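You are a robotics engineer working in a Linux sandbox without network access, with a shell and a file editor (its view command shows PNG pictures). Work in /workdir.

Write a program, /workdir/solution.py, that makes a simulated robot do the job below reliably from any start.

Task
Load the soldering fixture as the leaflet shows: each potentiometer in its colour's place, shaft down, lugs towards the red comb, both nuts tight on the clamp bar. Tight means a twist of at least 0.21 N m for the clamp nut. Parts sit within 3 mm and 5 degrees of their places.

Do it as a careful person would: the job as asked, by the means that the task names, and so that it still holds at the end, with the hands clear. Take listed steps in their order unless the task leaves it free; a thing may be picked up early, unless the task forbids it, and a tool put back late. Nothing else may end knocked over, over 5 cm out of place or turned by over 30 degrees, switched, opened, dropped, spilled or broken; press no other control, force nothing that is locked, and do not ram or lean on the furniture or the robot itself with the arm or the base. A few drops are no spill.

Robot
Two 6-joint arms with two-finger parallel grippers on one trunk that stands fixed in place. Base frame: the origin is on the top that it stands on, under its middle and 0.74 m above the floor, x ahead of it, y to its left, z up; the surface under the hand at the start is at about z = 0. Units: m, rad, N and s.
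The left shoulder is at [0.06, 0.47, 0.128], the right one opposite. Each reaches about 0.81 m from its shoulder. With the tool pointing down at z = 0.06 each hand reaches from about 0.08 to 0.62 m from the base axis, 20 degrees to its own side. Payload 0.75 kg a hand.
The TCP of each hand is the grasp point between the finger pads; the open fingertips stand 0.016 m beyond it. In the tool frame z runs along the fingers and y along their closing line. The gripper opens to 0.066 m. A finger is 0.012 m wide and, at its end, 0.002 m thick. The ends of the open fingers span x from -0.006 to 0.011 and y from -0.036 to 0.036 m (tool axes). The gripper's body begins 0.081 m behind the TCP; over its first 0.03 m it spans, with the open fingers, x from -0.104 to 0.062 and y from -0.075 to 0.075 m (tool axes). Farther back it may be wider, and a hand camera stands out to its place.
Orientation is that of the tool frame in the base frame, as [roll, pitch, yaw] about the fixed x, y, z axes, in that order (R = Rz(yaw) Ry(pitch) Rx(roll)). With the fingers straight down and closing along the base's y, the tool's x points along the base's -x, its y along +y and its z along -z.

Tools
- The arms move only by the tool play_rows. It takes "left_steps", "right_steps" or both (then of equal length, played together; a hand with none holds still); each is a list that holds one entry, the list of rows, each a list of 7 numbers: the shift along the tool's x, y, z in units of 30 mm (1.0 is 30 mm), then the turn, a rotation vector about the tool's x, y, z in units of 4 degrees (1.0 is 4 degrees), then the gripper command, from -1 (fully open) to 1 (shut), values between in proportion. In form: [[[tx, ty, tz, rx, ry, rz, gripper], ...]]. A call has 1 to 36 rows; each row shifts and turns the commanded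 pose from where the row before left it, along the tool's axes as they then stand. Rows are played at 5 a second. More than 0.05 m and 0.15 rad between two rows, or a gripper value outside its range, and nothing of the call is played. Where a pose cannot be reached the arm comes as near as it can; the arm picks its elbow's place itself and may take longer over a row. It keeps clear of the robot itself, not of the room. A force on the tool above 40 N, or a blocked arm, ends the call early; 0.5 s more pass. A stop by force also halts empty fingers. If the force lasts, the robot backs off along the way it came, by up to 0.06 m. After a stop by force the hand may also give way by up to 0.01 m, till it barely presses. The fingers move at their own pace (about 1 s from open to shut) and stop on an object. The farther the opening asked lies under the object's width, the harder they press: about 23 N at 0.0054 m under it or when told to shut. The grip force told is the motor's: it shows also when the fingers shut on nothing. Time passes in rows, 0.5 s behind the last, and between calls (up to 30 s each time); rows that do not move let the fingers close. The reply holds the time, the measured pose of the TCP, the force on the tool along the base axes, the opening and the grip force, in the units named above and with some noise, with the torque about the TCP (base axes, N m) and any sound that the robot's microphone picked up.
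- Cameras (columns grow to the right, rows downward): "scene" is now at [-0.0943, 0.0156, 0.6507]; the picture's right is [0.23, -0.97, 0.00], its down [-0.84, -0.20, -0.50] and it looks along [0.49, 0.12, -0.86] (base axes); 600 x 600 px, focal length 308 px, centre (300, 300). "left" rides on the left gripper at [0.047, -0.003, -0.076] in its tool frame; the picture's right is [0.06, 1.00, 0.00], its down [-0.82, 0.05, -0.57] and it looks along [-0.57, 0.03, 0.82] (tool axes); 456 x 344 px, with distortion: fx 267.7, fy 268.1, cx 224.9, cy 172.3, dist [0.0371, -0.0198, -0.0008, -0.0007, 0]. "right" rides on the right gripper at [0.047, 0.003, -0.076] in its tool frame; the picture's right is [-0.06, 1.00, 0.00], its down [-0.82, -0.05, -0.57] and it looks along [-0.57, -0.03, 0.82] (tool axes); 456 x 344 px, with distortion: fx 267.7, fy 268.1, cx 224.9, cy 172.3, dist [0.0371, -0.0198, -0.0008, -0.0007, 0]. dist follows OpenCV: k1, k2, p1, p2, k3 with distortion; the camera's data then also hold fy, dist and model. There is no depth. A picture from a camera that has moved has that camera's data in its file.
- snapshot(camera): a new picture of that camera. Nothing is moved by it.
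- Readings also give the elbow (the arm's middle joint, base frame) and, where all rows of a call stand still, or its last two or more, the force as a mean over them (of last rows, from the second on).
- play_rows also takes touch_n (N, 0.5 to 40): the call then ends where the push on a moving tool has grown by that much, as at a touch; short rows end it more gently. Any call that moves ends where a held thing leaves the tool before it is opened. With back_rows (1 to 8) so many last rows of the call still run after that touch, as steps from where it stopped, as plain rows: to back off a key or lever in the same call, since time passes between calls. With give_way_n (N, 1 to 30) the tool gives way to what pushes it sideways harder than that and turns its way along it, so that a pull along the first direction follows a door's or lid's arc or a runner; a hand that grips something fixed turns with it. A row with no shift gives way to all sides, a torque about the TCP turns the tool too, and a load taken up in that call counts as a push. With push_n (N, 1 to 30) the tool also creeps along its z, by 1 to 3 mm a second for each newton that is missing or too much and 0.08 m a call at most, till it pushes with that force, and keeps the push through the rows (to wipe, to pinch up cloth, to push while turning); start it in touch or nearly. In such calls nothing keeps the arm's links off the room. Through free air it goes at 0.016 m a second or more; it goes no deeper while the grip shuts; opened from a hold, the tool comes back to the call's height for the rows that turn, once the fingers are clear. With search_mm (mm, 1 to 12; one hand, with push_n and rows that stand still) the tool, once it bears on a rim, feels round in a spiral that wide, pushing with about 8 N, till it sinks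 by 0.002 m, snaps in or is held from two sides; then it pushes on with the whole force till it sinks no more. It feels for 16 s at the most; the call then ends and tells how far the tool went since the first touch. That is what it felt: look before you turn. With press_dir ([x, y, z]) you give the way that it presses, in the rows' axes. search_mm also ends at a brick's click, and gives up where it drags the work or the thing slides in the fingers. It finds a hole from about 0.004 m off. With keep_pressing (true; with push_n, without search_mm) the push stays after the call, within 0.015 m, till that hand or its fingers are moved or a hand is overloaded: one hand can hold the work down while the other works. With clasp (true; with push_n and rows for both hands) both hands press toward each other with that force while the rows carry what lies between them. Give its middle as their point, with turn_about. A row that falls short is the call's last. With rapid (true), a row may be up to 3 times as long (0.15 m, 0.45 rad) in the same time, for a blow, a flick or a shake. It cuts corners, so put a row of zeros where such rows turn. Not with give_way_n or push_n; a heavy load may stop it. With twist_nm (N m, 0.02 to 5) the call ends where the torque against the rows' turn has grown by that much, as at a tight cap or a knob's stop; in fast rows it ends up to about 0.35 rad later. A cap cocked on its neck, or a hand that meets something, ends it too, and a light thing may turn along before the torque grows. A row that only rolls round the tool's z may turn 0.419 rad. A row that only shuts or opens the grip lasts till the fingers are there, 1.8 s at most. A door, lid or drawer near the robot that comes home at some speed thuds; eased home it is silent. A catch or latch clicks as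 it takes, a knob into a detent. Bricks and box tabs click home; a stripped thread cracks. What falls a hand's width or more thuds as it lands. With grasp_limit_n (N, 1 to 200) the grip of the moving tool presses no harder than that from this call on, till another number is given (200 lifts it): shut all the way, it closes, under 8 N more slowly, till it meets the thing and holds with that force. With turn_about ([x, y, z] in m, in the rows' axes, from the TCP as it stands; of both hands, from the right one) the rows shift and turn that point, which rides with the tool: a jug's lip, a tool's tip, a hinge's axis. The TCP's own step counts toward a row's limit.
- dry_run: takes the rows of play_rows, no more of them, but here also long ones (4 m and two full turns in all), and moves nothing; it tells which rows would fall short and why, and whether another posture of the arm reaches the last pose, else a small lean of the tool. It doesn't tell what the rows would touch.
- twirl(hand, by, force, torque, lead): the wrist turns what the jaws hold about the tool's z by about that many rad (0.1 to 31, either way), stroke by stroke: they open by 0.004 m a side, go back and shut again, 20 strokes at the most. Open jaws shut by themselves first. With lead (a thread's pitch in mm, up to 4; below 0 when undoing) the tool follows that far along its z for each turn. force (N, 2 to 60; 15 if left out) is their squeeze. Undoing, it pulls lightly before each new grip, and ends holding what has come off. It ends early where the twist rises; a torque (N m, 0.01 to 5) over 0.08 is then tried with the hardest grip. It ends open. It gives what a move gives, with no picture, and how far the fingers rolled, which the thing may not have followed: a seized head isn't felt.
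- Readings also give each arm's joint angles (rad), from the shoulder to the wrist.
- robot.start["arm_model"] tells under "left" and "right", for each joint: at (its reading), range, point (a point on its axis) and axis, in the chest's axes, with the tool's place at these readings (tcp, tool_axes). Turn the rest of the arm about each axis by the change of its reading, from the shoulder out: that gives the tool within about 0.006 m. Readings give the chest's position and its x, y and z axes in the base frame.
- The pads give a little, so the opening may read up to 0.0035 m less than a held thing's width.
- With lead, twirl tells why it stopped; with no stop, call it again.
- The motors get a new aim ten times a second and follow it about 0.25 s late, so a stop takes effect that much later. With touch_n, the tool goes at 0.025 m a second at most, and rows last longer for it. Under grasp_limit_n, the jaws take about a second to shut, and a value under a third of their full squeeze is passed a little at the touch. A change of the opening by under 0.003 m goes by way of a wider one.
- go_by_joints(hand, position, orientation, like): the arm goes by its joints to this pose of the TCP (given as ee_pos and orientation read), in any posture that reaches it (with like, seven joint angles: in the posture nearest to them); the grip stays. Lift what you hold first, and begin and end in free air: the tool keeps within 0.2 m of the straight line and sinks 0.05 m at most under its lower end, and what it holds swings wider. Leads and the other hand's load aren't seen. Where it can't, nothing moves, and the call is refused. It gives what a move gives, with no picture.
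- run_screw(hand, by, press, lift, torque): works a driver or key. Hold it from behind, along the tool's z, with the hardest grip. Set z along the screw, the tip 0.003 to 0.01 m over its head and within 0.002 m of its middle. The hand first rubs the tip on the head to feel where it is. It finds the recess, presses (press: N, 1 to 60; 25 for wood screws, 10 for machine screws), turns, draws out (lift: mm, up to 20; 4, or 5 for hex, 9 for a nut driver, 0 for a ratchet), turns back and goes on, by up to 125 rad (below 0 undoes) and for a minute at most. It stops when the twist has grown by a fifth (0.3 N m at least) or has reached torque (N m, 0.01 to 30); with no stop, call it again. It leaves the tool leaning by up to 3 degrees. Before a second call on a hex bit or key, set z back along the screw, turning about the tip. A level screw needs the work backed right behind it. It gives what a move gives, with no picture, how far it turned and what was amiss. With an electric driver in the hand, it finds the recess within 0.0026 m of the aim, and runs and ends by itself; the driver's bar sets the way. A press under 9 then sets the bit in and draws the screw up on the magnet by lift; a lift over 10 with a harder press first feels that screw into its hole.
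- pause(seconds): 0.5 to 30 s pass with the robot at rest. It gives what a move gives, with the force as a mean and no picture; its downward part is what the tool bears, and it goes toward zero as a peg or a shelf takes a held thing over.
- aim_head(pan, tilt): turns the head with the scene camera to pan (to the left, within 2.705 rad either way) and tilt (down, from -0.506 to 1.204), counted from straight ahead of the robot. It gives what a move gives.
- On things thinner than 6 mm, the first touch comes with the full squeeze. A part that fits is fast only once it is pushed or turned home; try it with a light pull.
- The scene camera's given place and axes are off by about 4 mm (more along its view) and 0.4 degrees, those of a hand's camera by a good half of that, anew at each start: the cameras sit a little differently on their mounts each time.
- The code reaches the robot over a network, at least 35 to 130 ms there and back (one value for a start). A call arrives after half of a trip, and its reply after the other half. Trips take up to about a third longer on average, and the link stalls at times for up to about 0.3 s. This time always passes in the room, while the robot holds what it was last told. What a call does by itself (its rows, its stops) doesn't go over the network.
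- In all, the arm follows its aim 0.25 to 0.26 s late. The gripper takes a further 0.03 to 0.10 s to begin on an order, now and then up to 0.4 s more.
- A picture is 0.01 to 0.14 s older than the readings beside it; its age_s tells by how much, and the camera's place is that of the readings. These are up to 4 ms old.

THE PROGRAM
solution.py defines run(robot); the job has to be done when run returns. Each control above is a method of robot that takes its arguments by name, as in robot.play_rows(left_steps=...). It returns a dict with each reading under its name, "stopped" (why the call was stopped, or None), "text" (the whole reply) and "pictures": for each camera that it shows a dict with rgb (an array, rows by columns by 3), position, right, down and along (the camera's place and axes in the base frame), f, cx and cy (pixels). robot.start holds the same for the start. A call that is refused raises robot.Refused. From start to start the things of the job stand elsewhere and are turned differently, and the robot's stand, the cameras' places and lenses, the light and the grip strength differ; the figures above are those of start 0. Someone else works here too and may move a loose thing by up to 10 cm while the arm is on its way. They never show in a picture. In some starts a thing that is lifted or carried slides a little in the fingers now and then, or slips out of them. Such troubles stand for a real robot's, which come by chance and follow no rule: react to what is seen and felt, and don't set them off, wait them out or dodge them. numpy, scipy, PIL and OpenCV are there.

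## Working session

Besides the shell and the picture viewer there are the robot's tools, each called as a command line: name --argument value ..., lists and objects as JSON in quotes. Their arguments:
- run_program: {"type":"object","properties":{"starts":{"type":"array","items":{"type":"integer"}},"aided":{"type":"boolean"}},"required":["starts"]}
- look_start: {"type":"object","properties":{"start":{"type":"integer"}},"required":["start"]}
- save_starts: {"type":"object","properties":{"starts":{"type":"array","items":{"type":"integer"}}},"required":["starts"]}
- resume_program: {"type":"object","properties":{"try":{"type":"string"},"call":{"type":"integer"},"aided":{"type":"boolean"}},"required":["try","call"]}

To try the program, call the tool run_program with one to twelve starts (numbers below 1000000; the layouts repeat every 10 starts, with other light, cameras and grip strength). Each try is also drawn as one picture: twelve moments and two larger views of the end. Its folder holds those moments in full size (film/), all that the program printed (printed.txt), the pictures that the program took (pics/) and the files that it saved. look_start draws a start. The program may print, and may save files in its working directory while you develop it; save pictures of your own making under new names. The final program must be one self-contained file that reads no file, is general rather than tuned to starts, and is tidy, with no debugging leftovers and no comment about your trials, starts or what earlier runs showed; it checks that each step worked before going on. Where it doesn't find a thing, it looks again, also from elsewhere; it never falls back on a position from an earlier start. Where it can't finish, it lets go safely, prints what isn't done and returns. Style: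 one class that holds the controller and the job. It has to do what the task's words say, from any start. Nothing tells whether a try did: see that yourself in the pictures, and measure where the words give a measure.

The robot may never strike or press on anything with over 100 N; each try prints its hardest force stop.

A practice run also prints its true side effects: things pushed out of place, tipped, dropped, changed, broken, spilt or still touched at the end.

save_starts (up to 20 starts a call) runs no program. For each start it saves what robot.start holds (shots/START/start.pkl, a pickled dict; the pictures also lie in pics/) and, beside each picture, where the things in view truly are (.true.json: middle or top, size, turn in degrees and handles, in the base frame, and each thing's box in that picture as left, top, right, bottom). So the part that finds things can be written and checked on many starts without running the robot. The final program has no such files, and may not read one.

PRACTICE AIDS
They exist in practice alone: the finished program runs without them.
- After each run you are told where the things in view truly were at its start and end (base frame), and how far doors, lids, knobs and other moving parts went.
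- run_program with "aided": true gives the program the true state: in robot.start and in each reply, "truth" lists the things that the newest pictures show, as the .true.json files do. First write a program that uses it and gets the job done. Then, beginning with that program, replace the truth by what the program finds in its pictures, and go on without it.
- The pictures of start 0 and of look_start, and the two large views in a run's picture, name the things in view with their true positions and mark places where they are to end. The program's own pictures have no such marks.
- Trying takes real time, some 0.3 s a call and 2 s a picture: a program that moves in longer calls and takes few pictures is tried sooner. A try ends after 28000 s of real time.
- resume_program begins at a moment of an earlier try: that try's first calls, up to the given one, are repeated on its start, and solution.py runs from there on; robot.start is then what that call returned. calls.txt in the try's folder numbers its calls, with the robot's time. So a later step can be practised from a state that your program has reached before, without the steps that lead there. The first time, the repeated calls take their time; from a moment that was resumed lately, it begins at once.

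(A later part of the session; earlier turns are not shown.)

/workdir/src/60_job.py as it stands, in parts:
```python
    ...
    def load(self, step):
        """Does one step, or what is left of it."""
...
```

```bash
cd /workdir && cat src/10_shapes.py
```

```text
def box(x, y, z, bevel=0.0):
    """Corner points of a box given by its three spans, its edges rounded by `bevel`."""
    corners = np.array([(a, b, c) for a in x for b in y for c in z], float)
    if not bevel:
        return corners
    outward = np.sign(corners - corners.mean(axis=0))
    arcs = unit(np.array([(a, b, c) for a in (0, 1) for b in (0, 1) for c in (0, 1)][1:], float))
    return (corners[:, None] + bevel * outward[:, None] * (arcs - 1)).reshape(-1, 3)


def cylinder(x, y, z, diameter):
    angles = np.arange(24) * np.pi / 12
    return np.array([(x + diameter / 2 * np.cos(a), y + diameter / 2 * np.sin(a), h) for a in angles for h in z])


def disc(x, y, z, diameter):
    return cylinder(x, y, (z - 0.01, z + 0.01), diameter)


def bulk(boxes, spacing=4):
    """A body for clearance checks: its boxes (given as low and high corner in mm) and points along their edges."""
    boxes = np.array(boxes, float)
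    cloud = [np.roll((value, a, b), axis) for low, high in boxes for axis in range(3)
             for value in np.linspace(low[axis], high[axis], int((high - low)[axis] / spacing) + 2)
             for a in (low[axis - 2], high[axis - 2]) for b in (low[axis - 1], high[axis - 1])]
    return SimpleNamespace(boxes=boxes * MM, cloud=np.unique(cloud, axis=0) * MM)


def shape(solids, marks=(), unseen=(), above=-np.inf, spacing=4):
    """A part's bulk with samples of its edges. Solids and marks are (points in mm, tone) and convex."""
    samples, tones, owners = [], [], []
    for index, (points, tone) in enumerate([*solids, *marks]):
        hull = ConvexHull(points)
        normals = hull.equations[:, :3]
        for face, (corners, neighbours) in enumerate(zip(hull.simplices, hull.neighbors)):
            for opposite, other in enumerate(neighbours):
                a, b = points[np.delete(corners, opposite)] * MM
                if other > face and normals[face] @ normals[other] < 0.9999 and max(a[2], b[2]) > above:
                    count = int(np.ceil(np.linalg.norm(b - a) / MM))
                    samples += [(a + (b - a) * (k + 0.5) / count, (b - a) / count, normals[face], normals[other])
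                                for k in range(count)]
                    tones += [tone] * count
                    owners += [index if index < len(solids) else -1] * count
    model = bulk([(p.min(axis=0), p.max(axis=0)) for p in [points for points, _ in solids] + list(unseen)], spacing)
    model.at, model.along, model.face_a, model.face_b = np.array(samples).transpose(1, 0, 2)
    model.tone, model.owner, model.rank = np.array(tones), np.array(owners), np.arange(len(tones)) * 0.618034 % 1
    return model


def part_shapes():
    posts = [x + s * 8.8 for x in PLACES_X for s in ENDS]
    shapes = {
        "plate": shape([(box((-160, 160), (-87.5, 36.5), (0, PLATE_TOP)), "dark")],
                       unseen=[cylinder(s * STUD_X, 0, (PLATE_TOP, STUD_TOP), 6) for s in ENDS]
                       + [cylinder(s * PIN_X, PIN_Y, (PLATE_TOP, PIN_TOP), 6) for s in ENDS]
                       + [box((-182, 182), (-37.5, -13.5), (0, 6))]),
        "nest": shape([], [(disc(x, 0, NEST_TOP, 7.2), "dark") for x in PLACES_X[:-1]]
                      + [(disc(s * STUD_X, 0, NEST_TOP, 6.4), "dark") for s in ENDS]
                      + [(box((x - 1.5, x + 1.5), (-13.5, -9.5), (NEST_TOP, 25)), "dark") for x in posts],
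                      unseen=[box((-153, 153), (-14, 14), (0, NEST_TOP))]),
        "comb": shape([(box((-133, 133), (-7, 7), (0, 22)), "red")]
                      + [(box((x - 12.5, x + 12.5), (-7, 7), (20, 28), 1), "red") for x in PLACES_X[1:] - 15.5],
                      [(disc(s * PIN_X, 0, 22, 6.6), "dark") for s in ENDS], spacing=6),
        "clamp": shape([(box((-153, 153), (-7, 7), (0, CLAMP_TOP)), "orange")],
                       [(disc(s * STUD_X, 0, CLAMP_TOP, 6.7), "dark") for s in ENDS]),
        "nut": shape([(cylinder(0, 0, (3.5, 15), 29.4), "dark")], [(disc(0, 0, 15, 6.4), "dark")],
                     unseen=[cylinder(0, 0, (0, 3.5), 16)]),
        "rack": shape([(box((-52, 52), (-100, 100), (0, 24)), "wood")]),
        "leaflet": shape([(box((-213, 213), (0, 3), (0, 302)), "pale")], spacing=12),
    }
    for colour in COLOURS:
        shapes[colour] = shape([(box((-8, 8), (-8, 8), (SHAFT, POT_TOP), 1.5), colour)],
                               [(disc(0, 0, POT_TOP, 9.7), "pale")],
                               unseen=[cylinder(0, 0, (0, SHAFT), 6), box((-6.5, 6.5), (-20, -8), (20, 21.5))])
    for s in ENDS:
        corners = [(2.6 + x * (5.2 + 0.2 * up), s * y, 16 - up)
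                   for x in ENDS for up in (0, 36) for y in (0.04 * up, 0.5 + 0.44 * up)]
        shapes[f"finger{s}"] = shape([(np.array(corners), "dark")], above=0)
    return shapes


@lru_cache
def gripper_bulk(opening):
    """The fingers, rails, camera, bracket and wrist in the tool frame, for an opening in mm."""
    steps = (0, 4, 9, 14, 21, 30, 41, 54, 70, 97)
    fingers = [np.sort([(-2.8 - 0.2 * up, s * opening / 2, 16 - up),
                        (8 + 0.2 * up, s * (opening / 2 + min(1.5 + 0.43 * up, 34)), 16 - start)], axis=0)
               for s in ENDS for start, up in zip(steps, steps[1:])]
    return bulk(fingers + [((-32, -75, -130), (32, 75, -78)), ((25, -28, -115), (65, 28, -62)),
                           ((-106, -32, -170), (0, 32, -79)), ((-45, -45, -240), (45, 45, -110))], 400)


@lru_cache
def grasps(kind):
    """Ways to hold a part: the tool's pose in the part's frame, the point pinched, and a cost."""
    leans, headings, holds = (0, 10, -10, 20, -20, 30, -30, 42, -42), (0, 180), [(11 if kind == "clamp" else 13, 9, 0)]
    if kind == "nut":
        headings, holds = range(0, 360, 30), [(12, 9, 0)]
    if kind in COLOURS:
        leans = [quarter + lean for quarter in range(-90, 270, 90) for lean in (0, 10, -10, 20, -20, 30, -30, 40, -40)]
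        headings, holds = range(0, 360, 90), [(27.5, 11.5, 0), (28, 14, 1), (24, 14, 1.2)]
    found = []
    for heading, lean, (height, depth, cost) in product(headings, leans, holds):
        pinch = tool_down((0, 0, height * MM), heading * DEG, lean * DEG)
        pose = pinch @ shift(0 if kind == "nut" else -2.6 * MM, 0, -depth * MM)
        if kind in COLOURS and heading % 180 == 0:
            if apply(pose, box((-2.8, 8), (0, 0), (-20, 16)) * MM)[:, 2].min() < 22.5 * MM:
                continue
            cost += 0.7
        found.append(SimpleNamespace(pose=pose, pinch=pinch, cost=cost))
    return found


def rests(kind):
    """The poses in which a part stays on a level surface at the origin."""
    if kind not in COLOURS:
        return [np.eye(4)]
    lying = [(spin(x=-np.pi / 2), 8), (spin(y=np.pi / 2), 8), (spin(y=-np.pi / 2), 8), (spin(x=np.pi), 6)]
    return [np.eye(4)] + [shift(z=height * MM) @ turn @ shift(z=-0.026) for turn, height in lying]


def pot_surface():
    """Points on a potentiometer with their normals, areas and looks: body, disc, lug board or bare metal."""
    grid = np.arange(-7, 8, 2)
    patches = []
    for s, a, b in product(ENDS, grid, grid):
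        looks = 0 if np.hypot(a, b) > 4 + s else 2 - s
        patches.append(((a, b, 26 + 6 * s), (0, 0, s), 4, looks))
        if abs(b) < 6:
            patches += [((8 * s, a, 26 + b), (s, 0, 0), 4, 0), ((a, 8 * s, 26 + b), (0, s, 0), 4, 0)]
            if a < 4:
                patches.append(((b * 1.08, a - 12, 20.7 + 0.7 * s), (0, 0, s), 4.3, 2 if a > -2 else 3))
    for angle, z in product(np.arange(8) * np.pi / 4, range(1, SHAFT, 2)):
        patches.append(((3 * np.cos(angle), 3 * np.sin(angle), z), (np.cos(angle), np.sin(angle), 0), 4.7, 3))
    points, normals, areas, looks = map(np.array, zip(*patches))
    return SimpleNamespace(points=(points - (0, 0, 26)) * MM, normals=normals, areas=areas * MM ** 2, looks=looks)


def tone_of(rgb, tone):
    """A value that is about one higher on a surface of this tone than beside it."""
    red, green, blue = rgb[..., 0], rgb[..., 1], rgb[..., 2]
    if tone == "blue":
        return 2 * (blue - red) / (blue + red + 20)
    if tone == "green":
        return 3.5 * (2 * green - red - blue) / (2 * green + red + blue + 40)
    if tone == "red":
        return 2 * (red - green) / (red + green + 20)
    if tone == "orange":
        return 1.8 * (red - blue) / (red + blue + 20)
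    if tone == "wood":
        return 3 * (red - blue) / (red + blue + 20)
    if tone == "pale":
        return np.log(red + 8)
    return -1.6 * np.log((red + green + blue) / 3 + 8)


def crossings(starts, ends, boxes):
    """Where each line, counted from 0 at its start to 1 at its end, enters each box."""
    step = (ends - starts)[:, None]
    step = np.where(np.abs(step) < 1e-9, 1e-9, step)
    low, high = (boxes[:, 0] - starts) / step, (boxes[:, 1] - starts) / step
    enter, leave = np.minimum(low, high).max(axis=2), np.maximum(low, high).min(axis=2)
    return np.where((enter < leave) & (leave > 0), enter, np.inf)


def least_distance(points, boxes):
    """Between points and boxes that are given along matching axes; below zero inside."""
    outside = np.maximum(boxes[..., 0, :] - points, points - boxes[..., 1, :])
    deepest = outside.max(axis=-1)
    return np.where(deepest > 0, np.linalg.norm(np.maximum(outside, 0), axis=-1), deepest)


def merged(bodies):
    """Many (pose, bulk) as one cloud and one list of boxes, for `distance`."""
    return SimpleNamespace(cloud=np.vstack([apply(pose, body.cloud) for pose, body in bodies]),
                           to_local=np.array([inverse(pose)[:3] for pose, body in bodies for _ in body.boxes]),
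                           boxes=np.vstack([body.boxes for _, body in bodies]))


def distance(pose, body, others, limit=0.03):
    """The gap between a bulk at a pose and merged bodies, up to a limit."""
    low, high = body.boxes[:, 0].min(axis=0), body.boxes[:, 1].max(axis=0)
    points = apply(inverse(pose), others.cloud)
    points = points[np.all((points > low - limit) & (points < high + limit), axis=1)]
    centre = others.to_local @ pose @ np.r_[(low + high) / 2, 1]
    near = least_distance(centre, others.boxes) < np.linalg.norm(high - low) / 2 + limit
    relative = others.to_local[near] @ pose
    own = body.cloud @ relative[:, :, :3].transpose(0, 2, 1) + relative[:, None, :, 3]
    return min(least_distance(points[:, None], body.boxes).min(initial=limit),
               least_distance(own, others.boxes[near, None]).min(initial=limit))
```

```bash
cd /workdir && cat src/25_find.py; ls runs; cat runs/019_start0/calls.txt | sed -n '445,480p' | cut -c1-200
```

```text
    # ------------------------------------------------------------------ finding things

    def on_bench(self, points, margin=0.0):
        x, y = apply(inverse(self.pose("plate")), points).T[:2] / MM
        return (BENCH_X[0] + margin < x) & (x < BENCH_X[1] - margin) & (BENCH_Y[0] + margin < y) & (y < BENCH_Y[1] - margin)

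    def plan_view(self, view, height, skip):
        """The picture laid on a level plane in cells of 2 mm: colours, which cells show, and where they are."""
        x, y = np.meshgrid(np.arange(-0.12, 0.7, 2 * MM), np.arange(-0.42, 0.68, 2 * MM))
        cells = np.stack([x, y, np.full_like(x, height)], axis=-1)
        pixels = np.float32(self.pixels(view, apply(inverse(self.eye(view)), cells)))
        shown = cv2.remap(self.uncovered(view, skip), pixels, None, cv2.INTER_NEAREST) > 0
        if "plate" in self.things:
            shown &= self.on_bench(cells.reshape(-1, 3), -30).reshape(x.shape)
        return cv2.remap(view.rgb, pixels, None, cv2.INTER_LINEAR), shown, cells

    def pattern(self, kind, rgb, table):
        """Spots on a block (x and y in mm, weight) and a field over the plan view on which they add up where it lies."""
        if kind == "nest":
            dark = tone_of(rgb, "dark")
            spots = [(x, 0, 1 / 14) for x in (-STUD_X, *PLACES_X[:-1], STUD_X)]
            spots += [(x + s * 8.8, -11.5, 1 / 45) for x in PLACES_X for s in ENDS]
            return np.array(spots), np.clip(5 * (cv2.GaussianBlur(dark, (0, 0), 0.8) - cv2.GaussianBlur(dark, (0, 0), 2.5)), -0.5, 1)
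        low, high = self.shapes[kind].boxes[0] / MM
        x, y = np.meshgrid(np.arange(low[0] - 13, high[0] + 14, 2), np.arange(low[1] - 13, high[1] + 14, 2))
        outside = np.maximum.reduce([low[0] - x, x - high[0], low[1] - y, y - high[1]])
        weights = (outside < 0) / np.sum(outside < 0) - (outside > 4) / np.sum(outside > 4)
        tone = {"plate": "dark", "rack": "wood", "comb": "red", "clamp": "orange"}[kind]
        field = 1.3 * (tone_of(rgb, tone) - tone_of(table, tone))
        if kind == "clamp":
            field -= 2 * np.maximum(tone_of(rgb, "red") - 0.6, 0)
        if kind == "comb":
            field -= np.maximum(tone_of(rgb, "green") + 0.6, 0)
        return np.column_stack([x.ravel(), y.ravel(), weights.ravel()]), np.clip(field, 0, 1)

    def best_pattern(self, view, kind, yaws):
        """The score and level pose at which a block's pattern fits best."""
        height = self.shapes[kind].boxes[0, 1, 2] * (1 if kind == "nest" else 0.8)
        rgb, shown, cells = self.plan_view(view, height, [kind, *self.named("nut", *COLOURS)])
        spots, field = self.pattern(kind, rgb, np.median(rgb[shown], axis=0))
        best = (-np.inf, None)
        for yaw in yaws:
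            kernel = np.zeros((221, 221), np.float32)
            column, row = (apply(spin(z=yaw), spots * (0.5, 0.5, 0))[:, :2] + 110).round().astype(int).T
            np.add.at(kernel, (row, column), spots[:, 2])
            scores = cv2.filter2D(np.float32(field * shown), -1, kernel, borderType=cv2.BORDER_CONSTANT)
            _, score, _, (column, row) = cv2.minMaxLoc(scores)
            if score > best[0]:
                best = (score, frame((*cells[row, column, :2], 0), (0, 0, yaw)))
        return best

    def find_block(self, view, kind):
        """Looks for the plate, the rack or a bar anywhere in the picture and notes it if its outline fits there."""
        yaws = {"plate": np.arange(-130, -50, 2), "nest": np.arange(0, 360, 1.5)}.get(kind, np.arange(-90, 90, 2.5))
        score, pose = self.best_pattern(view, kind, yaws * DEG)
        self.put(kind, kind, pose, [4, 4, 0.05, 0.05, 0.05, 1.2])
        if score < 0.25 or self.fit([view], [kind], [kind]).get(kind, 0) < self.MATCH:
            self.forget(kind)
        return kind in self.things

    def find_leaflet(self, view):
        """The leaflet leans behind the plate; its outline tells just where."""
        self.put("leaflet", "leaflet", self.pose("plate") @ frame((0, 0.175, 0), (-30 * DEG, 0, 0)), [14, 14, 2, 0.5, 0.3, 2])
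        before = self.state.copy(), self.covariance.copy()
        seen = self.fit([view], ["leaflet"], ["leaflet"]).get("leaflet", 0) >= self.MATCH
        pose = self.pose("leaflet") @ shift(y=0 if seen else -0.015)
        self.state, self.covariance = before
        self.put("leaflet", "leaflet", pose, [0] * 6)

    def new_name(self, kind):
        self.count += 1
        return f"{kind} {self.count}"

    def colour_spots(self, view, colour):
        """Pixels of the patches of this colour that have a potentiometer's size and lie on the bench."""
        strength = tone_of(view.rgb, colour)
        mask = np.uint8(strength > 0.26)
        clear = self.uncovered(view, [name for name in self.things if name != "leaflet"])
        _, labels, stats, centres = cv2.connectedComponentsWithStats(cv2.morphologyEx(mask, cv2.MORPH_CLOSE, np.ones((2, 2))))
        points = self.on_level(view, centres, 0.02)
        depth = apply(inverse(self.eye(view)), points)[:, 2]
        sizes = stats[:, 4] / (0.016 * view.focal[0] / depth) ** 2
        for label in np.flatnonzero(sizes[1:] > 8) + 1:
            cv2.fillConvexPoly(clear, cv2.convexHull(cv2.findNonZero(np.uint8(labels == label))), 0)
        return [centres[k] for k in range(1, len(centres))
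                if 0.25 < sizes[k] < 4.5 and strength[labels == k].max() > 0.38 and stats[k, 4] >= 5 and clear[labels == k].mean() > 0.8
                and self.on_bench(points[k]) and (view.camera == "scene" or depth[k] < 0.45)]

    def pot_pixel(self, view, name):
        """Where a potentiometer's body should show, and its size there."""
        point = apply(inverse(self.eye(view)) @ self.pose(name), (0, 0, 0.026))
        return self.pixels(view, point), 0.016 * view.focal[0] / max(point[2], 0.02)

    def spot_pots(self, view):
        """Notes the potentiometers that are new in this picture and forgets the loose ones that have gone."""
        for colour in COLOURS:
            spots = self.colour_spots(view, colour)
            strength = tone_of(view.rgb, colour)
            for name in self.named(colour):
                thing, (pixel, size) = self.things[name], self.pot_pixel(view, name)
                reach = size * (0.75 if thing.examined else 1.5)
                near = [k for k, spot in enumerate(spots) if np.linalg.norm(spot - pixel) < reach]
                if near:
                    spots.pop(min(near, key=lambda k: np.linalg.norm(spots[k] - pixel)))
                elif not thing.hand and not thing.seated and size > 5 and self.shows(view, name, pixel, 1.5 * size):
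                    if cv2.getRectSubPix(strength, (int(size),) * 2, tuple(pixel)).max() < 0.3:
                        self.forget(name)
            for point in self.on_level(view, spots, 0.02) if spots else ():
                self.put(self.new_name(colour), colour, shift(*point[:2]), [6, 6, 6, 1, 1, 1])

    def shows(self, view, name, pixel, radius):
        """Whether nothing else known covers the picture round this pixel."""
        free = np.float32(self.uncovered(view, [name, "plate"]))
        inside = np.all((pixel > radius) & (pixel < np.subtract(free.shape[::-1], radius)))
        return inside and cv2.getRectSubPix(free, (int(radius) + 1,) * 2, tuple(pixel)).min() > 0.5

    def spot_nuts(self, view):
        """Notes the dark discs of a nut's size that are new in this picture."""
        rgb, shown, cells = self.plan_view(view, 0.011, self.named(*COLOURS))
        light = np.where(shown, rgb.max(axis=2), np.median(rgb[shown]))
        radius = np.hypot(*np.meshgrid(*[np.arange(-26, 27, 2)] * 2))
        inner, ring = radius < 12.5, np.abs(radius - 22) < 3.5
        score = cv2.filter2D(np.log(light + 8), -1, ring / ring.sum() - inner / inner.sum(), borderType=cv2.BORDER_REPLICATE)
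        score = np.pad(score[13:-13, 13:-13], 13)
        while score.max() > 0.35:
            row, column = np.unravel_index(score.argmax(), score.shape)
            cv2.circle(score, (int(column), int(row)), 12, 0, -1)
            patch = light[row - 13:row + 14, column - 13:column + 14]
            if np.percentile(patch[inner], 88) < 0.68 * np.percentile(patch[ring], 30) and self.on_bench(cells[row, column]):
                name = self.new_name("nut")
                self.put(name, "nut", shift(*cells[row, column, :2]), [3, 3, 0.05, 0.05, 0.05, 0.05])
                if self.fit([view], [name], [name]).get(name, 0) < self.MATCH:
                    self.forget(name)

    def pot_evidence(self, view, name):
        """For each pixel, how much it speaks for body, disc, lug board and bare metal."""
        rgb = view.rgb
        coloured = np.clip(8 * (tone_of(rgb, self.things[name].kind) - 0.33), -2, 2)
        light = np.log(rgb.mean(axis=2) + 8)
        size = int(self.pot_pixel(view, name)[1])
        around = np.log(cv2.medianBlur(np.uint8(rgb.mean(axis=2).clip(0, 255)), 2 * size + 1) + 8.0)
        brown = np.minimum(tone_of(rgb, "red"), tone_of(rgb, "wood"))
        board = np.clip(12 * (brown - 0.07), -1.2, 3) * np.clip((110 - rgb[..., 1]) / 30, -0.3, 1) ** (brown > 0.07)
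        metal = np.clip(8 * cv2.GaussianBlur(np.abs(light - around), (0, 0), size / 25) - 0.5, -0.5, 0.7)
        metal = np.where(np.ptp(rgb, axis=2) > 0.22 * rgb.max(axis=2), -0.5, metal)
        pale = np.clip(5 * (light - np.log(100)), -1.5, 0.7) - np.maximum(coloured, 0)
        fields = np.stack([coloured, pale, board, metal]) * self.uncovered(view, [name, "plate", "rack", *self.named(*COLOURS)])
        return np.pad(fields, ((0, 0), (1, 1), (1, 1)))

    def pot_scores(self, view, evidence, turns, centres):
        """How well each guess at a potentiometer's turn and body centre explains the picture."""
        eye, surface = self.eye(view), self.surface
        origin = np.einsum("hji,hj->hi", turns, eye[:3, 3] - centres)
        sight = origin[:, None] - surface.points
        facing = np.maximum(np.einsum("hpi,pi->hp", unit(sight), surface.normals), 0)
        half = np.array([7.7, 7.7, 5.7]) * MM
        low, high = (-half - surface.points) / (sight + 1e-9), (half - surface.points) / (sight + 1e-9)
        enter, leave = np.minimum(low, high).max(axis=2), np.maximum(low, high).min(axis=2)
        points = (surface.points @ turns.transpose(0, 2, 1) + centres[:, None] - eye[:3, 3]) @ eye[:3, :3]
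        column, row = np.clip(self.pixels(view, points).round() + 1, 0, np.subtract(evidence.shape[:0:-1], 1)).astype(int).T
        weights = facing * ((enter > leave) | (leave < 0)) * surface.areas / points[..., 2] ** 2
        return np.sum(weights * evidence[surface.looks, row.T, column.T], axis=1) * view.focal[0] ** 2

    def identify(self, views, name):
        """Finds how a potentiometer stands or lies, from close pictures. True if one pose fits them."""
        view, colour = views[-1], self.things[name].kind
        pixel, size = self.pot_pixel(view, name)
        spots = [spot for spot in self.colour_spots(view, colour) if np.linalg.norm(spot - pixel) < 1.6 * size]
        if not spots:
            return False
        pixel = min(spots, key=lambda spot: np.linalg.norm(spot - pixel))
        rests = [(spin(), 26), (spin(x=np.pi), 6), (spin(x=-np.pi / 2), 8), (spin(y=np.pi / 2), 8), (spin(y=-np.pi / 2), 8),
                 (spin(x=125 * DEG), 13), (spin(x=45 * DEG), 17)]
        evidence = [self.pot_evidence(each, name) for each in views]

        def scores(turns, centres):
            return sum(self.pot_scores(*pair, turns, centres) for pair in zip(views, evidence)) / size ** 2

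        ray = unit(self.on_level(view, pixel, 0)[0] - self.eye(view)[:3, 3])
        found = []
        for rest, height in rests:
            yaws = np.arange(0, 360, 10) * DEG
            turns = np.tile([(spin(z=yaw) @ rest)[:3, :3] for yaw in yaws], (3, 1, 1))
            centres = np.repeat([self.on_level(view, pixel, (height + up) * MM)[0] for up in (0, 12, 26)], len(yaws), axis=0)
            for width in (1, 0.7, 0.45, 0.3):
                best = np.argsort(-scores(turns, centres))[:8]
                turns, centres = np.repeat(turns[best], 12, axis=0), np.repeat(centres[best], 12, axis=0)
                noise = self.random.normal(size=(len(turns), 7)) * width * (np.arange(len(turns)) % 12 > 0)[:, None]
                turns = Rotation.from_rotvec(noise[:, :3] * 7 * DEG).as_matrix() @ turns
                centres = centres + noise[:, 3:6] * 0.8 * MM + noise[:, 6:] * ray * 5 * MM
            score = scores(turns, centres)
            best = np.argmax(score)
            pose = frame(centres[best], Rotation.from_matrix(turns[best]).as_rotvec()) @ shift(z=-0.026)
            lowest = apply(pose, self.shapes[colour].cloud)[:, 2].min()
            found.append((score[best] - 0.02 * min(abs(lowest) / MM, 10), pose))
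        found.sort(key=lambda pair: -pair[0])
        self.ranking = found
        return self.settle_pot(views, name, found[0][1])

    def settle_pot(self, views, name, guess):
        """Sharpens a potentiometer's pose, and sets it square if it may as well rest flat on the table."""
        colour, model = self.things[name].kind, self.shapes[self.things[name].kind]
        self.put(name, colour, guess, [0] * 6)
        self.loosen(name, in_units([3, 3, 3, 7, 7, 7]), shift(z=0.026))
        before = self.state.copy(), self.covariance.copy()
        match = self.fit(views, [name], [name]).get(name, 0)
        free, pose = (self.state, self.covariance), self.pose(name)
        axis, centre = np.argmax(np.abs(pose[2, :3])), apply(pose, (0, 0, 0.026))
        up = pose[:3, axis] * np.sign(pose[2, axis])
        square = shift(*centre) @ frame(turn=unit(np.cross(up, (0, 0, 1))) * np.arccos(min(up[2], 1))) @ shift(*-centre) @ pose
        lowest = apply(square, model.cloud)[:, 2].min()
        square = shift(*self.on_level(views[-1], self.pot_pixel(views[-1], name)[0], centre[2] - lowest)[0] - centre) @ square
        if up[2] > np.cos(20 * DEG) and abs(lowest) < 9 * MM and distance(square, model, merged(self.bodies([*SIDE, name]))) > -MM:
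            self.state, self.covariance = before
            level = np.arange(3) != axis
            self.put(name, colour, square, np.r_[np.where(level, 2, 0.1), np.where(level, 0.2, 3)])
            if self.fit(views, [name], [name]).get(name, 0) >= max(self.MATCH, match - 0.06):
                match = 1
            else:
                (self.state, self.covariance), self.things[name].anchor = free, guess
        if match < self.MATCH:
            self.put(name, colour, shift(*centre[:2]), [6, 6, 6, 1, 1, 1])
        self.things[name].examined = match >= self.MATCH
        return self.things[name].examined

002_start4
003_start0
004_start0
005_start0
006_start0
007_start0
008_start0
009_start0
010_start0
011_start0
012_start0
013_start0
014_start0
015_start0
016_start0
017_start0
018_start0
019_start0
445 747.3 s play_rows
446 748.2 s play_rows
447 749.2 s play_rows
448 752.3 s play_rows
449 753.6 s play_rows
450 755.2 s play_rows
451 760.4 s play_rows
452 760.4 s snapshot
453 762.7 s play_rows
454 763.6 s play_rows
455 764.6 s play_rows
456 765.8 s play_rows
457 766.7 s play_rows
458 806.8 s twirl
459 808.9 s twirl
460 810.2 s play_rows
461 811.8 s play_rows
462 812.6 s go_by_joints
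463 815.9 s play_rows
464 816.0 s snapshot
465 818.4 s play_rows
466 819.4 s play_rows
467 820.1 s play_rows
468 871.7 s twirl
469 887.6 s twirl
470 888.9 s play_rows
471 890.4 s play_rows
472 891.2 s go_by_joints
473 894.2 s play_rows
474 894.2 s snapshot
475 896.5 s play_rows
476 897.4 s play_rows
477 898.4 s play_rows
478 899.2 s play_rows
479 900.2 s play_rows
480 941.5 s twirl
```

```bash
cd /workdir && python - <<'E'
import pickle,numpy as np
start,log=pickle.load(open('runs/019_start0/log.pkl','rb'))
print(len(log))
n=346
for name,k,r in log:
    n+=1
    if name=='twirl':
        print(n,k, 't',r.get('t'))
        print('   ', ' | '.join(l for l in r['text'].splitlines() if not l.startswith(('right_','chest','head')))[:900])
E
```

```text
281
458 {'hand': 'left', 'by': 12, 'lead': np.float64(1.0)} t 806.8
    t: 806.8 | left_ee_pos: [0.304, -0.007, 0.0915] | left_orientation: [-3.08, -0.024, 0.388] | left_wrist_force: [1.1, -0.6, 0.9] | left_mean force: [0.87, -1.33, 0.61] | left_wrist_torque: [0.03, 0.05, 0.0] | left_opening: 0.0 | left_grip_force: 1.3 | left_joint angles: [1.108, 0.75, 0.0, 0.876, -0.03, 1.576, -1.644] | left_elbow: [0.171, 0.248, 0.307] | fingers rolled: 3.91 | strokes: 4 | stopped: the grip shut on nothing
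459 {'hand': 'left', 'by': -1.2, 'lead': np.float64(-1.0)} t 808.9
    t: 808.9 | left_ee_pos: [0.304, -0.007, 0.0913] | left_orientation: [-3.08, -0.024, 0.388] | left_wrist_force: [-0.4, -1.3, -0.5] | left_mean force: [0.73, -0.98, 0.42] | left_wrist_torque: [0.07, 0.07, 0.02] | left_opening: 0.0 | left_grip_force: 1.3 | left_joint angles: [1.108, 0.75, 0.0, 0.876, -0.03, 1.576, -1.644] | left_elbow: [0.17, 0.248, 0.307] | fingers rolled: 0.0 | strokes: 0 | stopped: the jaws are shut, and hold nothing
468 {'hand': 'left', 'by': 12, 'lead': np.float64(1.0), 'torque': 0.3} t 871.7
    t: 871.7 | left_ee_pos: [0.2983, 0.2851, 0.0779] | left_orientation: [-3.138, -0.056, 1.995] | left_wrist_force: [1.3, -0.5, -1.8] | left_mean force: [0.79, -0.14, -0.28] | left_wrist_torque: [0.04, 0.04, 0.03] | left_opening: 0.0436 | left_grip_force: 0.1 | left_joint angles: [0.675, -0.021, 0.0, 2.124, -0.026, 1.091, -0.461] | left_elbow: [0.101, 0.4369, 0.4291] | fingers rolled: 12.008 | strokes: 6
469 {'hand': 'left', 'by': 12, 'lead': np.float64(1.0), 'torque': 0.3} t 887.6
    t: 887.6 | left_ee_pos: [0.2983, 0.2841, 0.0808] | left_orientation: [3.138, -0.059, 1.939] | left_wrist_force: [0.2, 0.0, 0.8] | left_mean force: [-0.42, 0.25, 1.17] | left_wrist_torque: [0.05, 0.08, -0.03] | left_opening: 0.0416 | left_grip_force: 0.1 | left_joint angles: [0.684, -0.024, 0.0, 2.117, -0.038, 1.101, -0.501] | left_elbow: [0.1001, 0.4372, 0.4291] | fingers rolled: 0.873 | strokes: 2 | stopped: the twist at the wrist rose to the torque asked for
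480 {'hand': 'left', 'by': 12, 'lead': np.float64(1.0), 'torque': 0.3} t 941.5
    t: 941.5 | left_ee_pos: [0.3071, -0.0042, 0.0887] | left_orientation: [-3.068, -0.023, 0.197] | left_wrist_force: [0.9, -1.6, -0.1] | left_mean force: [1.5, -2.05, 0.6] | left_wrist_torque: [0.04, 0.08, 0.01] | left_opening: 0.0446 | left_grip_force: 0.0 | left_joint angles: [1.107, 0.75, 0.0, 0.885, -0.042, 1.571, -1.838] | left_elbow: [0.1712, 0.2481, 0.307] | fingers rolled: 2.129 | strokes: 5 | stopped: the twist at the wrist rose to the torque asked for
491 {'hand': 'left', 'by': 12, 'lead': np.float64(1.0), 'torque': 0.3} t 1005.1
    t: 1005.1 | left_ee_pos: [0.2977, 0.2545, 0.08] | left_orientation: [3.11, -0.03, 1.393] | left_wrist_force: [0.8, -0.7, 1.7] | left_mean force: [0.77, -0.48, 1.24] | left_wrist_torque: [0.06, 0.07, 0.0] | left_opening: 0.0 | left_grip_force: 18.3 | left_joint angles: [0.763, -0.003, 0.0, 2.093, -0.051, 1.044, -0.96] | left_elbow: [0.1021, 0.4299, 0.428] | fingers rolled: 3.299 | strokes: 4 | stopped: the grip shut on nothing
492 {'hand': 'left', 'by': 12, 'lead': np.float64(1.0), 'torque': 0.3} t 1007.1
    t: 1007.1 | left_ee_pos: [0.2975, 0.2546, 0.0797] | left_orientation: [3.11, -0.031, 1.393] | left_wrist_force: [0.9, -0.5, 1.1] | left_mean force: [0.61, -0.79, 1.12] | left_wrist_torque: [0.08, 0.07, 0.0] | left_opening: 0.0 | left_grip_force: 18.3 | left_joint angles: [0.764, -0.003, 0.0, 2.094, -0.051, 1.044, -0.96] | left_elbow: [0.1021, 0.4299, 0.428] | fingers rolled: 0.0 | strokes: 0 | stopped: the jaws are shut, and hold nothing
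493 {'hand': 'left', 'by': 12, 'lead': np.float64(1.0), 'torque': 0.3} t 1009.2
    t: 1009.2 | left_ee_pos: [0.2973, 0.2546, 0.0795] | left_orientation: [3.11, -0.031, 1.393] | left_wrist_force: [0.3, 0.1, 0.3] | left_mean force: [0.36, -0.69, 0.86] | left_wrist_torque: [0.02, 0.04, 0.0] | left_opening: 0.0 | left_grip_force: 18.3 | left_joint angles: [0.764, -0.003, 0.0, 2.094, -0.051, 1.042, -0.96] | left_elbow: [0.1021, 0.4299, 0.428] | fingers rolled: 0.0 | strokes: 0 | stopped: the jaws are shut, and hold nothing
494 {'hand': 'left', 'by': 12, 'lead': np.float64(1.0), 'torque': 0.3} t 1011.2
    t: 1011.2 | left_ee_pos: [0.297, 0.2546, 0.0793] | left_orientation: [3.11, -0.031, 1.393] | left_wrist_force: [-0.1, -0.4, 1.2] | left_mean force: [0.45, -0.46, 1.03] | left_wrist_torque: [0.02, 0.01, 0.04] | left_opening: 0.0 | left_grip_force: 17.5 | left_joint angles: [0.764, -0.003, 0.0, 2.096, -0.051, 1.042, -0.96] | left_elbow: [0.1021, 0.4299, 0.428] | fingers rolled: 0.0 | strokes: 0 | stopped: the jaws are shut, and hold nothing
495 {'hand': 'left', 'by': 12, 'lead': np.float64(1.0), 'torque': 0.3} t 1013.3
    t: 1013.3 | left_ee_pos: [0.2969, 0.2546, 0.0791] | left_orientation: [3.11, -0.031, 1.393] | left_wrist_force: [-0.2, -0.2, 1.3] | left_mean force: [0.23, -0.53, 0.77] | left_wrist_torque: [0.05, 0.03, 0.0] | left_opening: 0.0 | left_grip_force: 18.2 | left_joint angles: [0.764, -0.003, 0.0, 2.096, -0.051, 1.042, -0.96] | left_elbow: [0.1021, 0.4299, 0.428] | fingers rolled: 0.0 | strokes: 0 | stopped: the jaws are shut, and hold nothing
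510 {'hand': 'left', 'by': 12, 'lead': np.float64(1.0)} t 1066.1
    t: 1066.1 | left_ee_pos: [0.3033, -0.0047, 0.0783] | left_orientation: [3.126, -0.068, 1.77] | left_wrist_force: [0.6, -2.0, -0.8] | left_mean force: [0.44, -0.9, 0.06] | left_wrist_torque: [0.02, 0.03, 0.0] | left_opening: 0.0429 | left_grip_force: 0.1 | left_joint angles: [1.11, 0.745, 0.0, 0.927, -0.033, 1.532, -0.262] | left_elbow: [0.17, 0.2489, 0.308] | fingers rolled: 1.361 | strokes: 4 | stopped: it turns too hard, or the strokes slip, at about 0.41 N m
511 {'hand': 'left', 'by': -1.2, 'lead': np.float64(-1.0)} t 1081.0
    t: 1081.0 | left_ee_pos: [0.3027, -0.005, 0.0784] | left_orientation: [3.074, -0.012, 2.965] | left_wrist_force: [0.8, -2.0, 0.6] | left_mean force: [0.93, -1.98, 0.7] | left_wrist_torque: [0.05, 0.01, 0.01] | left_opening: 0.0419 | left_grip_force: 0.1 | left_joint angles: [1.11, 0.745, 0.0, 0.927, -0.03, 1.531, 0.934] | left_elbow: [0.17, 0.2489, 0.308] | fingers rolled: -1.204 | strokes: 3
522 {'hand': 'left', 'by': 12, 'lead': np.float64(1.0), 'torque': 0.3} t 1143.1
    t: 1143.1 | left_ee_pos: [0.3045, 0.2547, 0.0817] | left_orientation: [3.118, 0.009, 1.719] | left_wrist_force: [1.1, -2.2, -1.4] | left_mean force: [0.46, -3.37, -0.89] | left_wrist_torque: [-0.12, -0.07, 0.06] | left_opening: 0.0 | left_grip_force: 18.3 | left_joint angles: [0.731, 0.0, 0.0, 2.08, -0.016, 1.038, -0.684] | left_elbow: [0.104, 0.43, 0.4281] | fingers rolled: 3.019 | strokes: 4 | stopped: the grip shut on nothing
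523 {'hand': 'left', 'by': 12, 'lead': np.float64(1.0), 'torque': 0.3} t 1145.2
    t: 1145.2 | left_ee_pos: [0.3045, 0.2547, 0.0817] | left_orientation: [3.118, 0.009, 1.719] | left_wrist_force: [-0.1, -2.8, -2.4] | left_mean force: [-0.18, -2.4, -1.2] | left_wrist_torque: [-0.12, -0.07, 0.03] | left_opening: 0.0 | left_grip_force: 18.2 | left_joint angles: [0.731, 0.002, 0.0, 2.08, -0.016, 1.038, -0.684] | left_elbow: [0.105, 0.43, 0.4279] | fingers rolled: 0.0 | strokes: 0 | stopped: the jaws are shut, and hold nothing
524 {'hand': 'left', 'by': 12, 'lead': np.float64(1.0), 'torque': 0.3} t 1147.2
    t: 1147.2 | left_ee_pos: [0.3045, 0.2546, 0.0817] | left_orientation: [3.118, 0.007, 1.719] | left_wrist_force: [-1.0, -2.0, 0.1] | left_mean force: [-0.26, -2.28, -0.64] | left_wrist_torque: [-0.1, -0.04, 0.02] | left_opening: 0.0 | left_grip_force: 17.9 | left_joint angles: [0.731, 0.002, 0.0, 2.08, -0.017, 1.04, -0.682] | left_elbow: [0.105, 0.43, 0.4279] | fingers rolled: 0.0 | strokes: 0 | stopped: the jaws are shut, and hold nothing
525 {'hand': 'left', 'by': 12, 'lead': np.float64(1.0), 'torque': 0.3} t 1149.2
    t: 1149.2 | left_ee_pos: [0.3045, 0.2546, 0.0817] | left_orientation: [3.118, 0.007, 1.719] | left_wrist_force: [-0.2, -1.7, -0.6] | left_mean force: [-0.19, -2.09, 0.16] | left_wrist_torque: [-0.1, -0.05, 0.0] | left_opening: 0.0 | left_grip_force: 18.2 | left_joint angles: [0.731, 0.002, 0.0, 2.079, -0.017, 1.04, -0.682] | left_elbow: [0.105, 0.43, 0.4279] | fingers rolled: 0.0 | strokes: 0 | stopped: the jaws are shut, and hold nothing
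526 {'hand': 'left', 'by': 12, 'lead': np.float64(1.0), 'torque': 0.3} t 1151.3
    t: 1151.3 | left_ee_pos: [0.3045, 0.2546, 0.0817] | left_orientation: [3.118, 0.007, 1.719] | left_wrist_force: [-0.4, -1.6, 1.0] | left_mean force: [-0.62, -1.62, 0.8] | left_wrist_torque: [-0.09, -0.06, -0.02] | left_opening: 0.0 | left_grip_force: 18.4 | left_joint angles: [0.731, 0.002, 0.0, 2.079, -0.017, 1.04, -0.682] | left_elbow: [0.105, 0.43, 0.4279] | fingers rolled: 0.0 | strokes: 0 | stopped: the jaws are shut, and hold nothing
540 {'hand': 'left', 'by': 12, 'lead': np.float64(1.0)} t 1200.9
    t: 1200.9 | left_ee_pos: [0.3035, -0.0064, 0.0836] | left_orientation: [3.101, -0.053, 1.927] | left_wrist_force: [0.6, -1.3, 0.2] | left_mean force: [0.7, -1.19, 0.38] | left_wrist_torque: [0.02, 0.05, 0.01] | left_opening: 0.0439 | left_grip_force: 0.0 | left_joint angles: [1.115, 0.738, 0.0, 0.922, -0.045, 1.531, -0.099] | left_elbow: [0.1681, 0.2492, 0.3101] | fingers rolled: 1.1 | strokes: 4 | stopped: it turns too hard, or the strokes slip, at about 0.34 N m
541 {'hand': 'left', 'by': -1.2, 'lead': np.float64(-1.0)} t 1215.5
    t: 1215.5 | left_ee_pos: [0.3044, -0.0061, 0.0825] | left_orientation: [3.08, 0.018, 3.133] | left_wrist_force: [2.0, -4.3, 0.3] | left_mean force: [2.16, -3.63, 1.26] | left_wrist_torque: [0.08, 0.04, 0.01] | left_opening: 0.0419 | left_grip_force: 0.1 | left_joint angles: [1.112, 0.738, 0.0, 0.927, -0.044, 1.524, 1.107] | left_elbow: [0.1689, 0.2499, 0.31] | fingers rolled: -1.204 | strokes: 3
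550 {'hand': 'left', 'by': 12, 'lead': np.float64(1.0), 'torque': 0.3} t 1262.6
    t: 1262.6 | left_ee_pos: [0.3002, 0.2788, 0.0778] | left_orientation: [3.131, -0.026, 2.806] | left_wrist_force: [-0.3, 0.9, 0.3] | left_mean force: [0.05, -0.42, 0.18] | left_wrist_torque: [0.05, 0.05, 0.0] | left_opening: 0.0426 | left_grip_force: 0.0 | left_joint angles: [0.674, -0.019, 0.0, 2.121, 0.0, 1.07, 0.339] | left_elbow: [0.1018, 0.4362, 0.4289] | fingers rolled: 2.793 | strokes: 4 | stopped: the twist at the wrist rose to the torque asked for
561 {'hand': 'left', 'by': 12, 'lead': np.float64(1.0), 'torque': 0.3} t 1292.9
    t: 1292.9 | left_ee_pos: [0.3034, -0.0046, 0.079] | left_orientation: [-3.121, -0.056, 1.27] | left_wrist_force: [-0.5, 1.2, 0.4] | left_mean force: [-0.44, 1.37, -0.3] | left_wrist_torque: [0.01, 0.01, 0.01] | left_opening: 0.0432 | left_grip_force: 0.0 | left_joint angles: [1.105, 0.738, 0.0, 0.937, -0.024, 1.52, -0.763] | left_elbow: [0.1699, 0.2499, 0.31] | fingers rolled: 1.431 | strokes: 2 | stopped: the twist at the wrist rose to the torque asked for
569 {'hand': 'left', 'by': 12, 'lead': np.float64(1.0), 'torque': 0.3} t 1354.5
    t: 1354.5 | left_ee_pos: [0.301, 0.2536, 0.0801] | left_orientation: [3.133, -0.042, 1.404] | left_wrist_force: [0.5, -1.1, 1.2] | left_mean force: [0.9, -0.93, 0.83] | left_wrist_torque: [0.04, 0.05, 0.03] | left_opening: 0.0 | left_grip_force: 16.6 | left_joint angles: [0.757, 0.019, 0.0, 2.063, -0.045, 1.075, -0.962] | left_elbow: [0.108, 0.4249, 0.4269] | fingers rolled: 3.089 | strokes: 5 | stopped: the grip shut on nothing
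570 {'hand': 'left', 'by': 12, 'lead': np.float64(1.0), 'torque': 0.3} t 1356.5
    t: 1356.5 | left_ee_pos: [0.3008, 0.2537, 0.0799] | left_orientation: [3.133, -0.042, 1.404] | left_wrist_force: [0.6, -1.5, 0.4] | left_mean force: [1.05, -1.34, 1.15] | left_wrist_torque: [0.08, 0.06, 0.0] | left_opening: 0.0 | left_grip_force: 16.3 | left_joint angles: [0.757, 0.019, 0.0, 2.065, -0.045, 1.075, -0.962] | left_elbow: [0.108, 0.4249, 0.4269] | fingers rolled: 0.0 | strokes: 0 | stopped: the jaws are shut, and hold nothing
571 {'hand': 'left', 'by': 12, 'lead': np.float64(1.0), 'torque': 0.3} t 1358.6
    t: 1358.6 | left_ee_pos: [0.3007, 0.2538, 0.0798] | left_orientation: [3.133, -0.042, 1.404] | left_wrist_force: [1.0, -0.6, 0.2] | left_mean force: [0.41, -1.29, 0.57] | left_wrist_torque: [0.0, 0.03, 0.01] | left_opening: 0.0 | left_grip_force: 16.9 | left_joint angles: [0.757, 0.019, 0.0, 2.065, -0.045, 1.075, -0.962] | left_elbow: [0.108, 0.4249, 0.4269] | fingers rolled: 0.0 | strokes: 0 | stopped: the jaws are shut, and hold nothing
572 {'hand': 'left', 'by': 12, 'lead': np.float64(1.0), 'torque': 0.3} t 1360.6
    t: 1360.6 | left_ee_pos: [0.3006, 0.2538, 0.0797] | left_orientation: [3.133, -0.042, 1.404] | left_wrist_force: [0.8, -1.0, 1.1] | left_mean force: [0.35, -1.32, 0.56] | left_wrist_torque: [0.01, 0.02, -0.04] | left_opening: 0.0 | left_grip_force: 16.8 | left_joint angles: [0.757, 0.019, 0.0, 2.065, -0.045, 1.075, -0.962] | left_elbow: [0.108, 0.4249, 0.4269] | fingers rolled: 0.0 | strokes: 0 | stopped: the jaws are shut, and hold nothing
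573 {'hand': 'left', 'by': 12, 'lead': np.float64(1.0), 'torque': 0.3} t 1362.7
    t: 1362.7 | left_ee_pos: [0.3005, 0.2538, 0.0796] | left_orientation: [3.133, -0.042, 1.401] | left_wrist_force: [0.4, -0.8, -1.0] | left_mean force: [0.34, -0.94, 0.42] | left_wrist_torque: [-0.01, 0.04, -0.01] | left_opening: 0.0 | left_grip_force: 17.1 | left_joint angles: [0.757, 0.019, 0.0, 2.065, -0.045, 1.075, -0.962] | left_elbow: [0.108, 0.4249, 0.4269] | fingers rolled: 0.0 | strokes: 0 | stopped: the jaws are shut, and hold nothing
587 {'hand': 'left', 'by': 12, 'lead': np.float64(1.0)} t 1404.6
    t: 1404.6 | left_ee_pos: [0.3036, -0.0055, 0.0818] | left_orientation: [3.068, -0.033, 2.683] | left_wrist_force: [0.3, -2.3, -0.6] | left_mean force: [0.72, -0.95, 0.26] | left_wrist_torque: [0.05, 0.04, -0.02] | left_opening: 0.0449 | left_grip_force: 0.0 | left_joint angles: [1.112, 0.759, 0.0, 0.892, -0.038, 1.564, 0.653] | left_elbow: [0.1709, 0.2459, 0.3049] | fingers rolled: 0.75 | strokes: 3 | stopped: it turns too hard, or the strokes slip, at about 0.34 N m
588 {'hand': 'left', 'by': -1.2, 'lead': np.float64(-1.0)} t 1420.0
    t: 1420.0 | left_ee_pos: [0.3046, -0.0055, 0.0815] | left_orientation: [3.088, 0.058, -2.402] | left_wrist_force: [2.3, -4.9, 1.2] | left_mean force: [1.86, -3.9, 1.27] | left_wrist_torque: [0.1, 0.04, 0.0] | left_opening: 0.0419 | left_grip_force: 0.0 | left_joint angles: [1.112, 0.757, 0.0, 0.895, -0.04, 1.557, 1.854] | left_elbow: [0.171, 0.247, 0.305] | fingers rolled: -1.204 | strokes: 3
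599 {'hand': 'left', 'by': 12, 'lead': np.float64(1.0), 'torque': 0.3} t 1452.6
    t: 1452.6 | left_ee_pos: [0.3086, 0.2835, 0.0761] | left_orientation: [-3.12, -0.028, 0.508] | left_wrist_force: [-0.6, -0.1, -0.1] | left_mean force: [-0.1, 0.6, -0.17] | left_wrist_torque: [-0.06, -0.05, 0.01] | left_opening: 0.0439 | left_grip_force: 0.0 | left_joint angles: [0.667, -0.016, 0.0, 2.124, -0.04, 1.044, -1.948] | left_elbow: [0.1029, 0.436, 0.4292] | fingers rolled: 0.803 | strokes: 2 | stopped: the twist at the wrist rose to the torque asked for
606 {'hand': 'left', 'by': 12, 'lead': np.float64(1.0), 'torque': 0.3} t 1477.3
    t: 1477.3 | left_ee_pos: [0.3032, -0.0061, 0.0805] | left_orientation: [3.119, -0.061, 1.665] | left_wrist_force: [1.5, -2.2, 0.9] | left_mean force: [1.05, -2.23, 0.75] | left_wrist_torque: [0.04, 0.06, -0.04] | left_opening: 0.0422 | left_grip_force: 0.1 | left_joint angles: [1.115, 0.738, 0.0, 0.932, -0.044, 1.52, -0.361] | left_elbow: [0.1678, 0.2491, 0.3101] | fingers rolled: 0.925 | strokes: 2 | stopped: the twist at the wrist rose to the torque asked for
617 {'hand': 'left', 'by': 12, 'lead': np.float64(1.0), 'torque': 0.3} t 1505.2
    t: 1505.2 | left_ee_pos: [0.3091, 0.283, 0.0796] | left_orientation: [-3.089, -0.018, 0.478] | left_wrist_force: [1.1, -0.3, 0.1] | left_mean force: [0.65, -0.62, -0.24] | left_wrist_torque: [0.03, 0.01, -0.02] | left_opening: 0.0446 | left_grip_force: 0.1 | left_joint angles: [0.668, -0.002, 0.0, 2.093, -0.044, 1.093, -1.974] | left_elbow: [0.1062, 0.4331, 0.428] | fingers rolled: 0.873 | strokes: 2 | stopped: the twist at the wrist rose to the torque asked for
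```

```bash
cd /workdir && ls runs/019_start0 | head -50; ls runs/019_start0/film; cat shots/0/pics/*scene*.true.json | python -c "
import json,sys
d=json.load(sys.stdin)
for t in (d if isinstance(d,list) else d.get('things',d)): print(str(t)[:300])"
```

```text
calls.txt
cp_346.pkl
cp_395.pkl
cp_450.pkl
cp_497.pkl
cp_502.pkl
cp_528.pkl
cp_533.pkl
cp_575.pkl
cp_580.pkl
f097_left.jpg
f098_left.jpg
f099_left.jpg
f100_left.jpg
f101_left.jpg
f102_left.jpg
f103_left.jpg
f104_left.jpg
f105_left.jpg
f106_left.jpg
f107_scene.jpg
f108_left.jpg
f109_left.jpg
f110_scene.jpg
f111_left.jpg
f112_left.jpg
f113_left.jpg
f114_left.jpg
f115_scene.jpg
f116_left.jpg
f117_left.jpg
f118_left.jpg
f119_left.jpg
f120_left.jpg
f121_left.jpg
f122_left.jpg
film
film.png
log.pkl
pics
printed.txt
solution.py
00_562s.png
01_625s.png
02_662s.png
03_734s.png
04_872s.png
05_1005s.png
06_1024s.png
07_1143s.png
08_1223s.png
09_1363s.png
10_1373s.png
11_1521s.png
{'name': 'nest bar', 'centre': [0.205, -0.105, 0.013], 'size': [0.306, 0.028, 0.025], 'yaw': -4.0, 'tilt': 0, 'foot_top_z': [0.0, 0.025], 'box': [362, 285, 401, 415]}
{'name': 'clamp bar', 'centre': [0.225, -0.197, 0.007], 'size': [0.306, 0.014, 0.014], 'yaw': 13.0, 'tilt': 0, 'foot_top_z': [0.0, 0.014], 'box': [409, 286, 444, 418]}
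{'name': 'lead comb', 'centre': [0.294, -0.278, 0.014], 'size': [0.266, 0.014, 0.028], 'yaw': -177.0, 'tilt': 0, 'foot_top_z': [0.0, 0.028], 'box': [453, 276, 473, 383]}
{'name': 'green potentiometer', 'centre': [0.141, 0.342, 0.016], 'size': [0.016, 0.028, 0.032], 'yaw': 21.0, 'tilt': 0, 'foot_top_z': [0.0, 0.032], 'box': [176, 320, 190, 330]}
{'name': 'green potentiometer', 'centre': [0.395, 0.313, 0.016], 'size': [0.016, 0.028, 0.032], 'yaw': 61.0, 'tilt': 0, 'foot_top_z': [0.0, 0.032], 'box': [227, 239, 239, 251]}
{'name': 'blue potentiometer', 'centre': [0.352, 0.523, 0.016], 'size': [0.016, 0.028, 0.032], 'yaw': 94.0, 'tilt': 0, 'foot_top_z': [0.0, 0.032], 'box': [148, 237, 158, 249]}
{'name': 'green potentiometer', 'centre': [0.389, 0.175, 0.016], 'size': [0.016, 0.028, 0.032], 'yaw': 38.0, 'tilt': 0, 'foot_top_z': [0.0, 0.032], 'box': [277, 250, 289, 261]}
{'name': 'blue potentiometer', 'centre': [0.44, 0.332, 0.016], 'size': [0.016, 0.028, 0.032], 'yaw': -13.0, 'tilt': 0, 'foot_top_z': [0.0, 0.032], 'box': [226, 224, 237, 235]}
{'name': 'blue potentiometer', 'centre': [0.343, 0.28, 0.016], 'size': [0.016, 0.028, 0.032], 'yaw': 44.0, 'tilt': 0, 'foot_top_z': [0.0, 0.032], 'box': [233, 257, 244, 266]}
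{'name': 'green potentiometer', 'centre': [0.247, 0.542, 0.016], 'size': [0.016, 0.028, 0.032], 'yaw': 86.0, 'tilt': 0, 'foot_top_z': [0.0, 0.032], 'box': [120, 267, 133, 279]}
{'name': 'blue potentiometer', 'centre': [0.157, 0.233, 0.016], 'size': [0.016, 0.028, 0.032], 'yaw': -151.0, 'tilt': 0, 'foot_top_z': [0.0, 0.032], 'box': [225, 322, 239, 333]}
{'name': 'clamp nut', 'centre': [0.138, 0.082, 0.008], 'size': [0.03, 0.03, 0.015], 'yaw': 68.0, 'tilt': 0, 'foot_top_z': [0.0, 0.015], 'box': [288, 346, 301, 361]}
{'name': 'clamp nut', 'centre': [0.377, 0.122, 0.008], 'size': [0.03, 0.03, 0.015], 'yaw': 94.0, 'tilt': 0, 'foot_top_z': [0.0, 0.015], 'box': [296, 259, 308, 271]}
{'name': 'thumb nut', 'centre': [0.403, -0.468, 0.008], 'size': [0.025, 0.025, 0.015], 'yaw': 90.0, 'tilt': 0, 'foot_top_z': [0.0, 0.015], 'box': [534, 297, 548, 308]}
{'name': 'thumb nut', 'centre': [0.338, -0.468, 0.008], 'size': [0.025, 0.025, 0.015], 'yaw': 90.0, 'tilt': 0, 'foot_top_z': [0.0, 0.015], 'box': [539, 320, 553, 331]}
{'name': 'spacer', 'centre': [0.273, -0.468, 0.017], 'size': [0.014, 0.014, 0.034], 'yaw': 90.0, 'tilt': 0, 'foot_top_z': [0.0, 0.034], 'box': [544, 344, 562, 356]}
```

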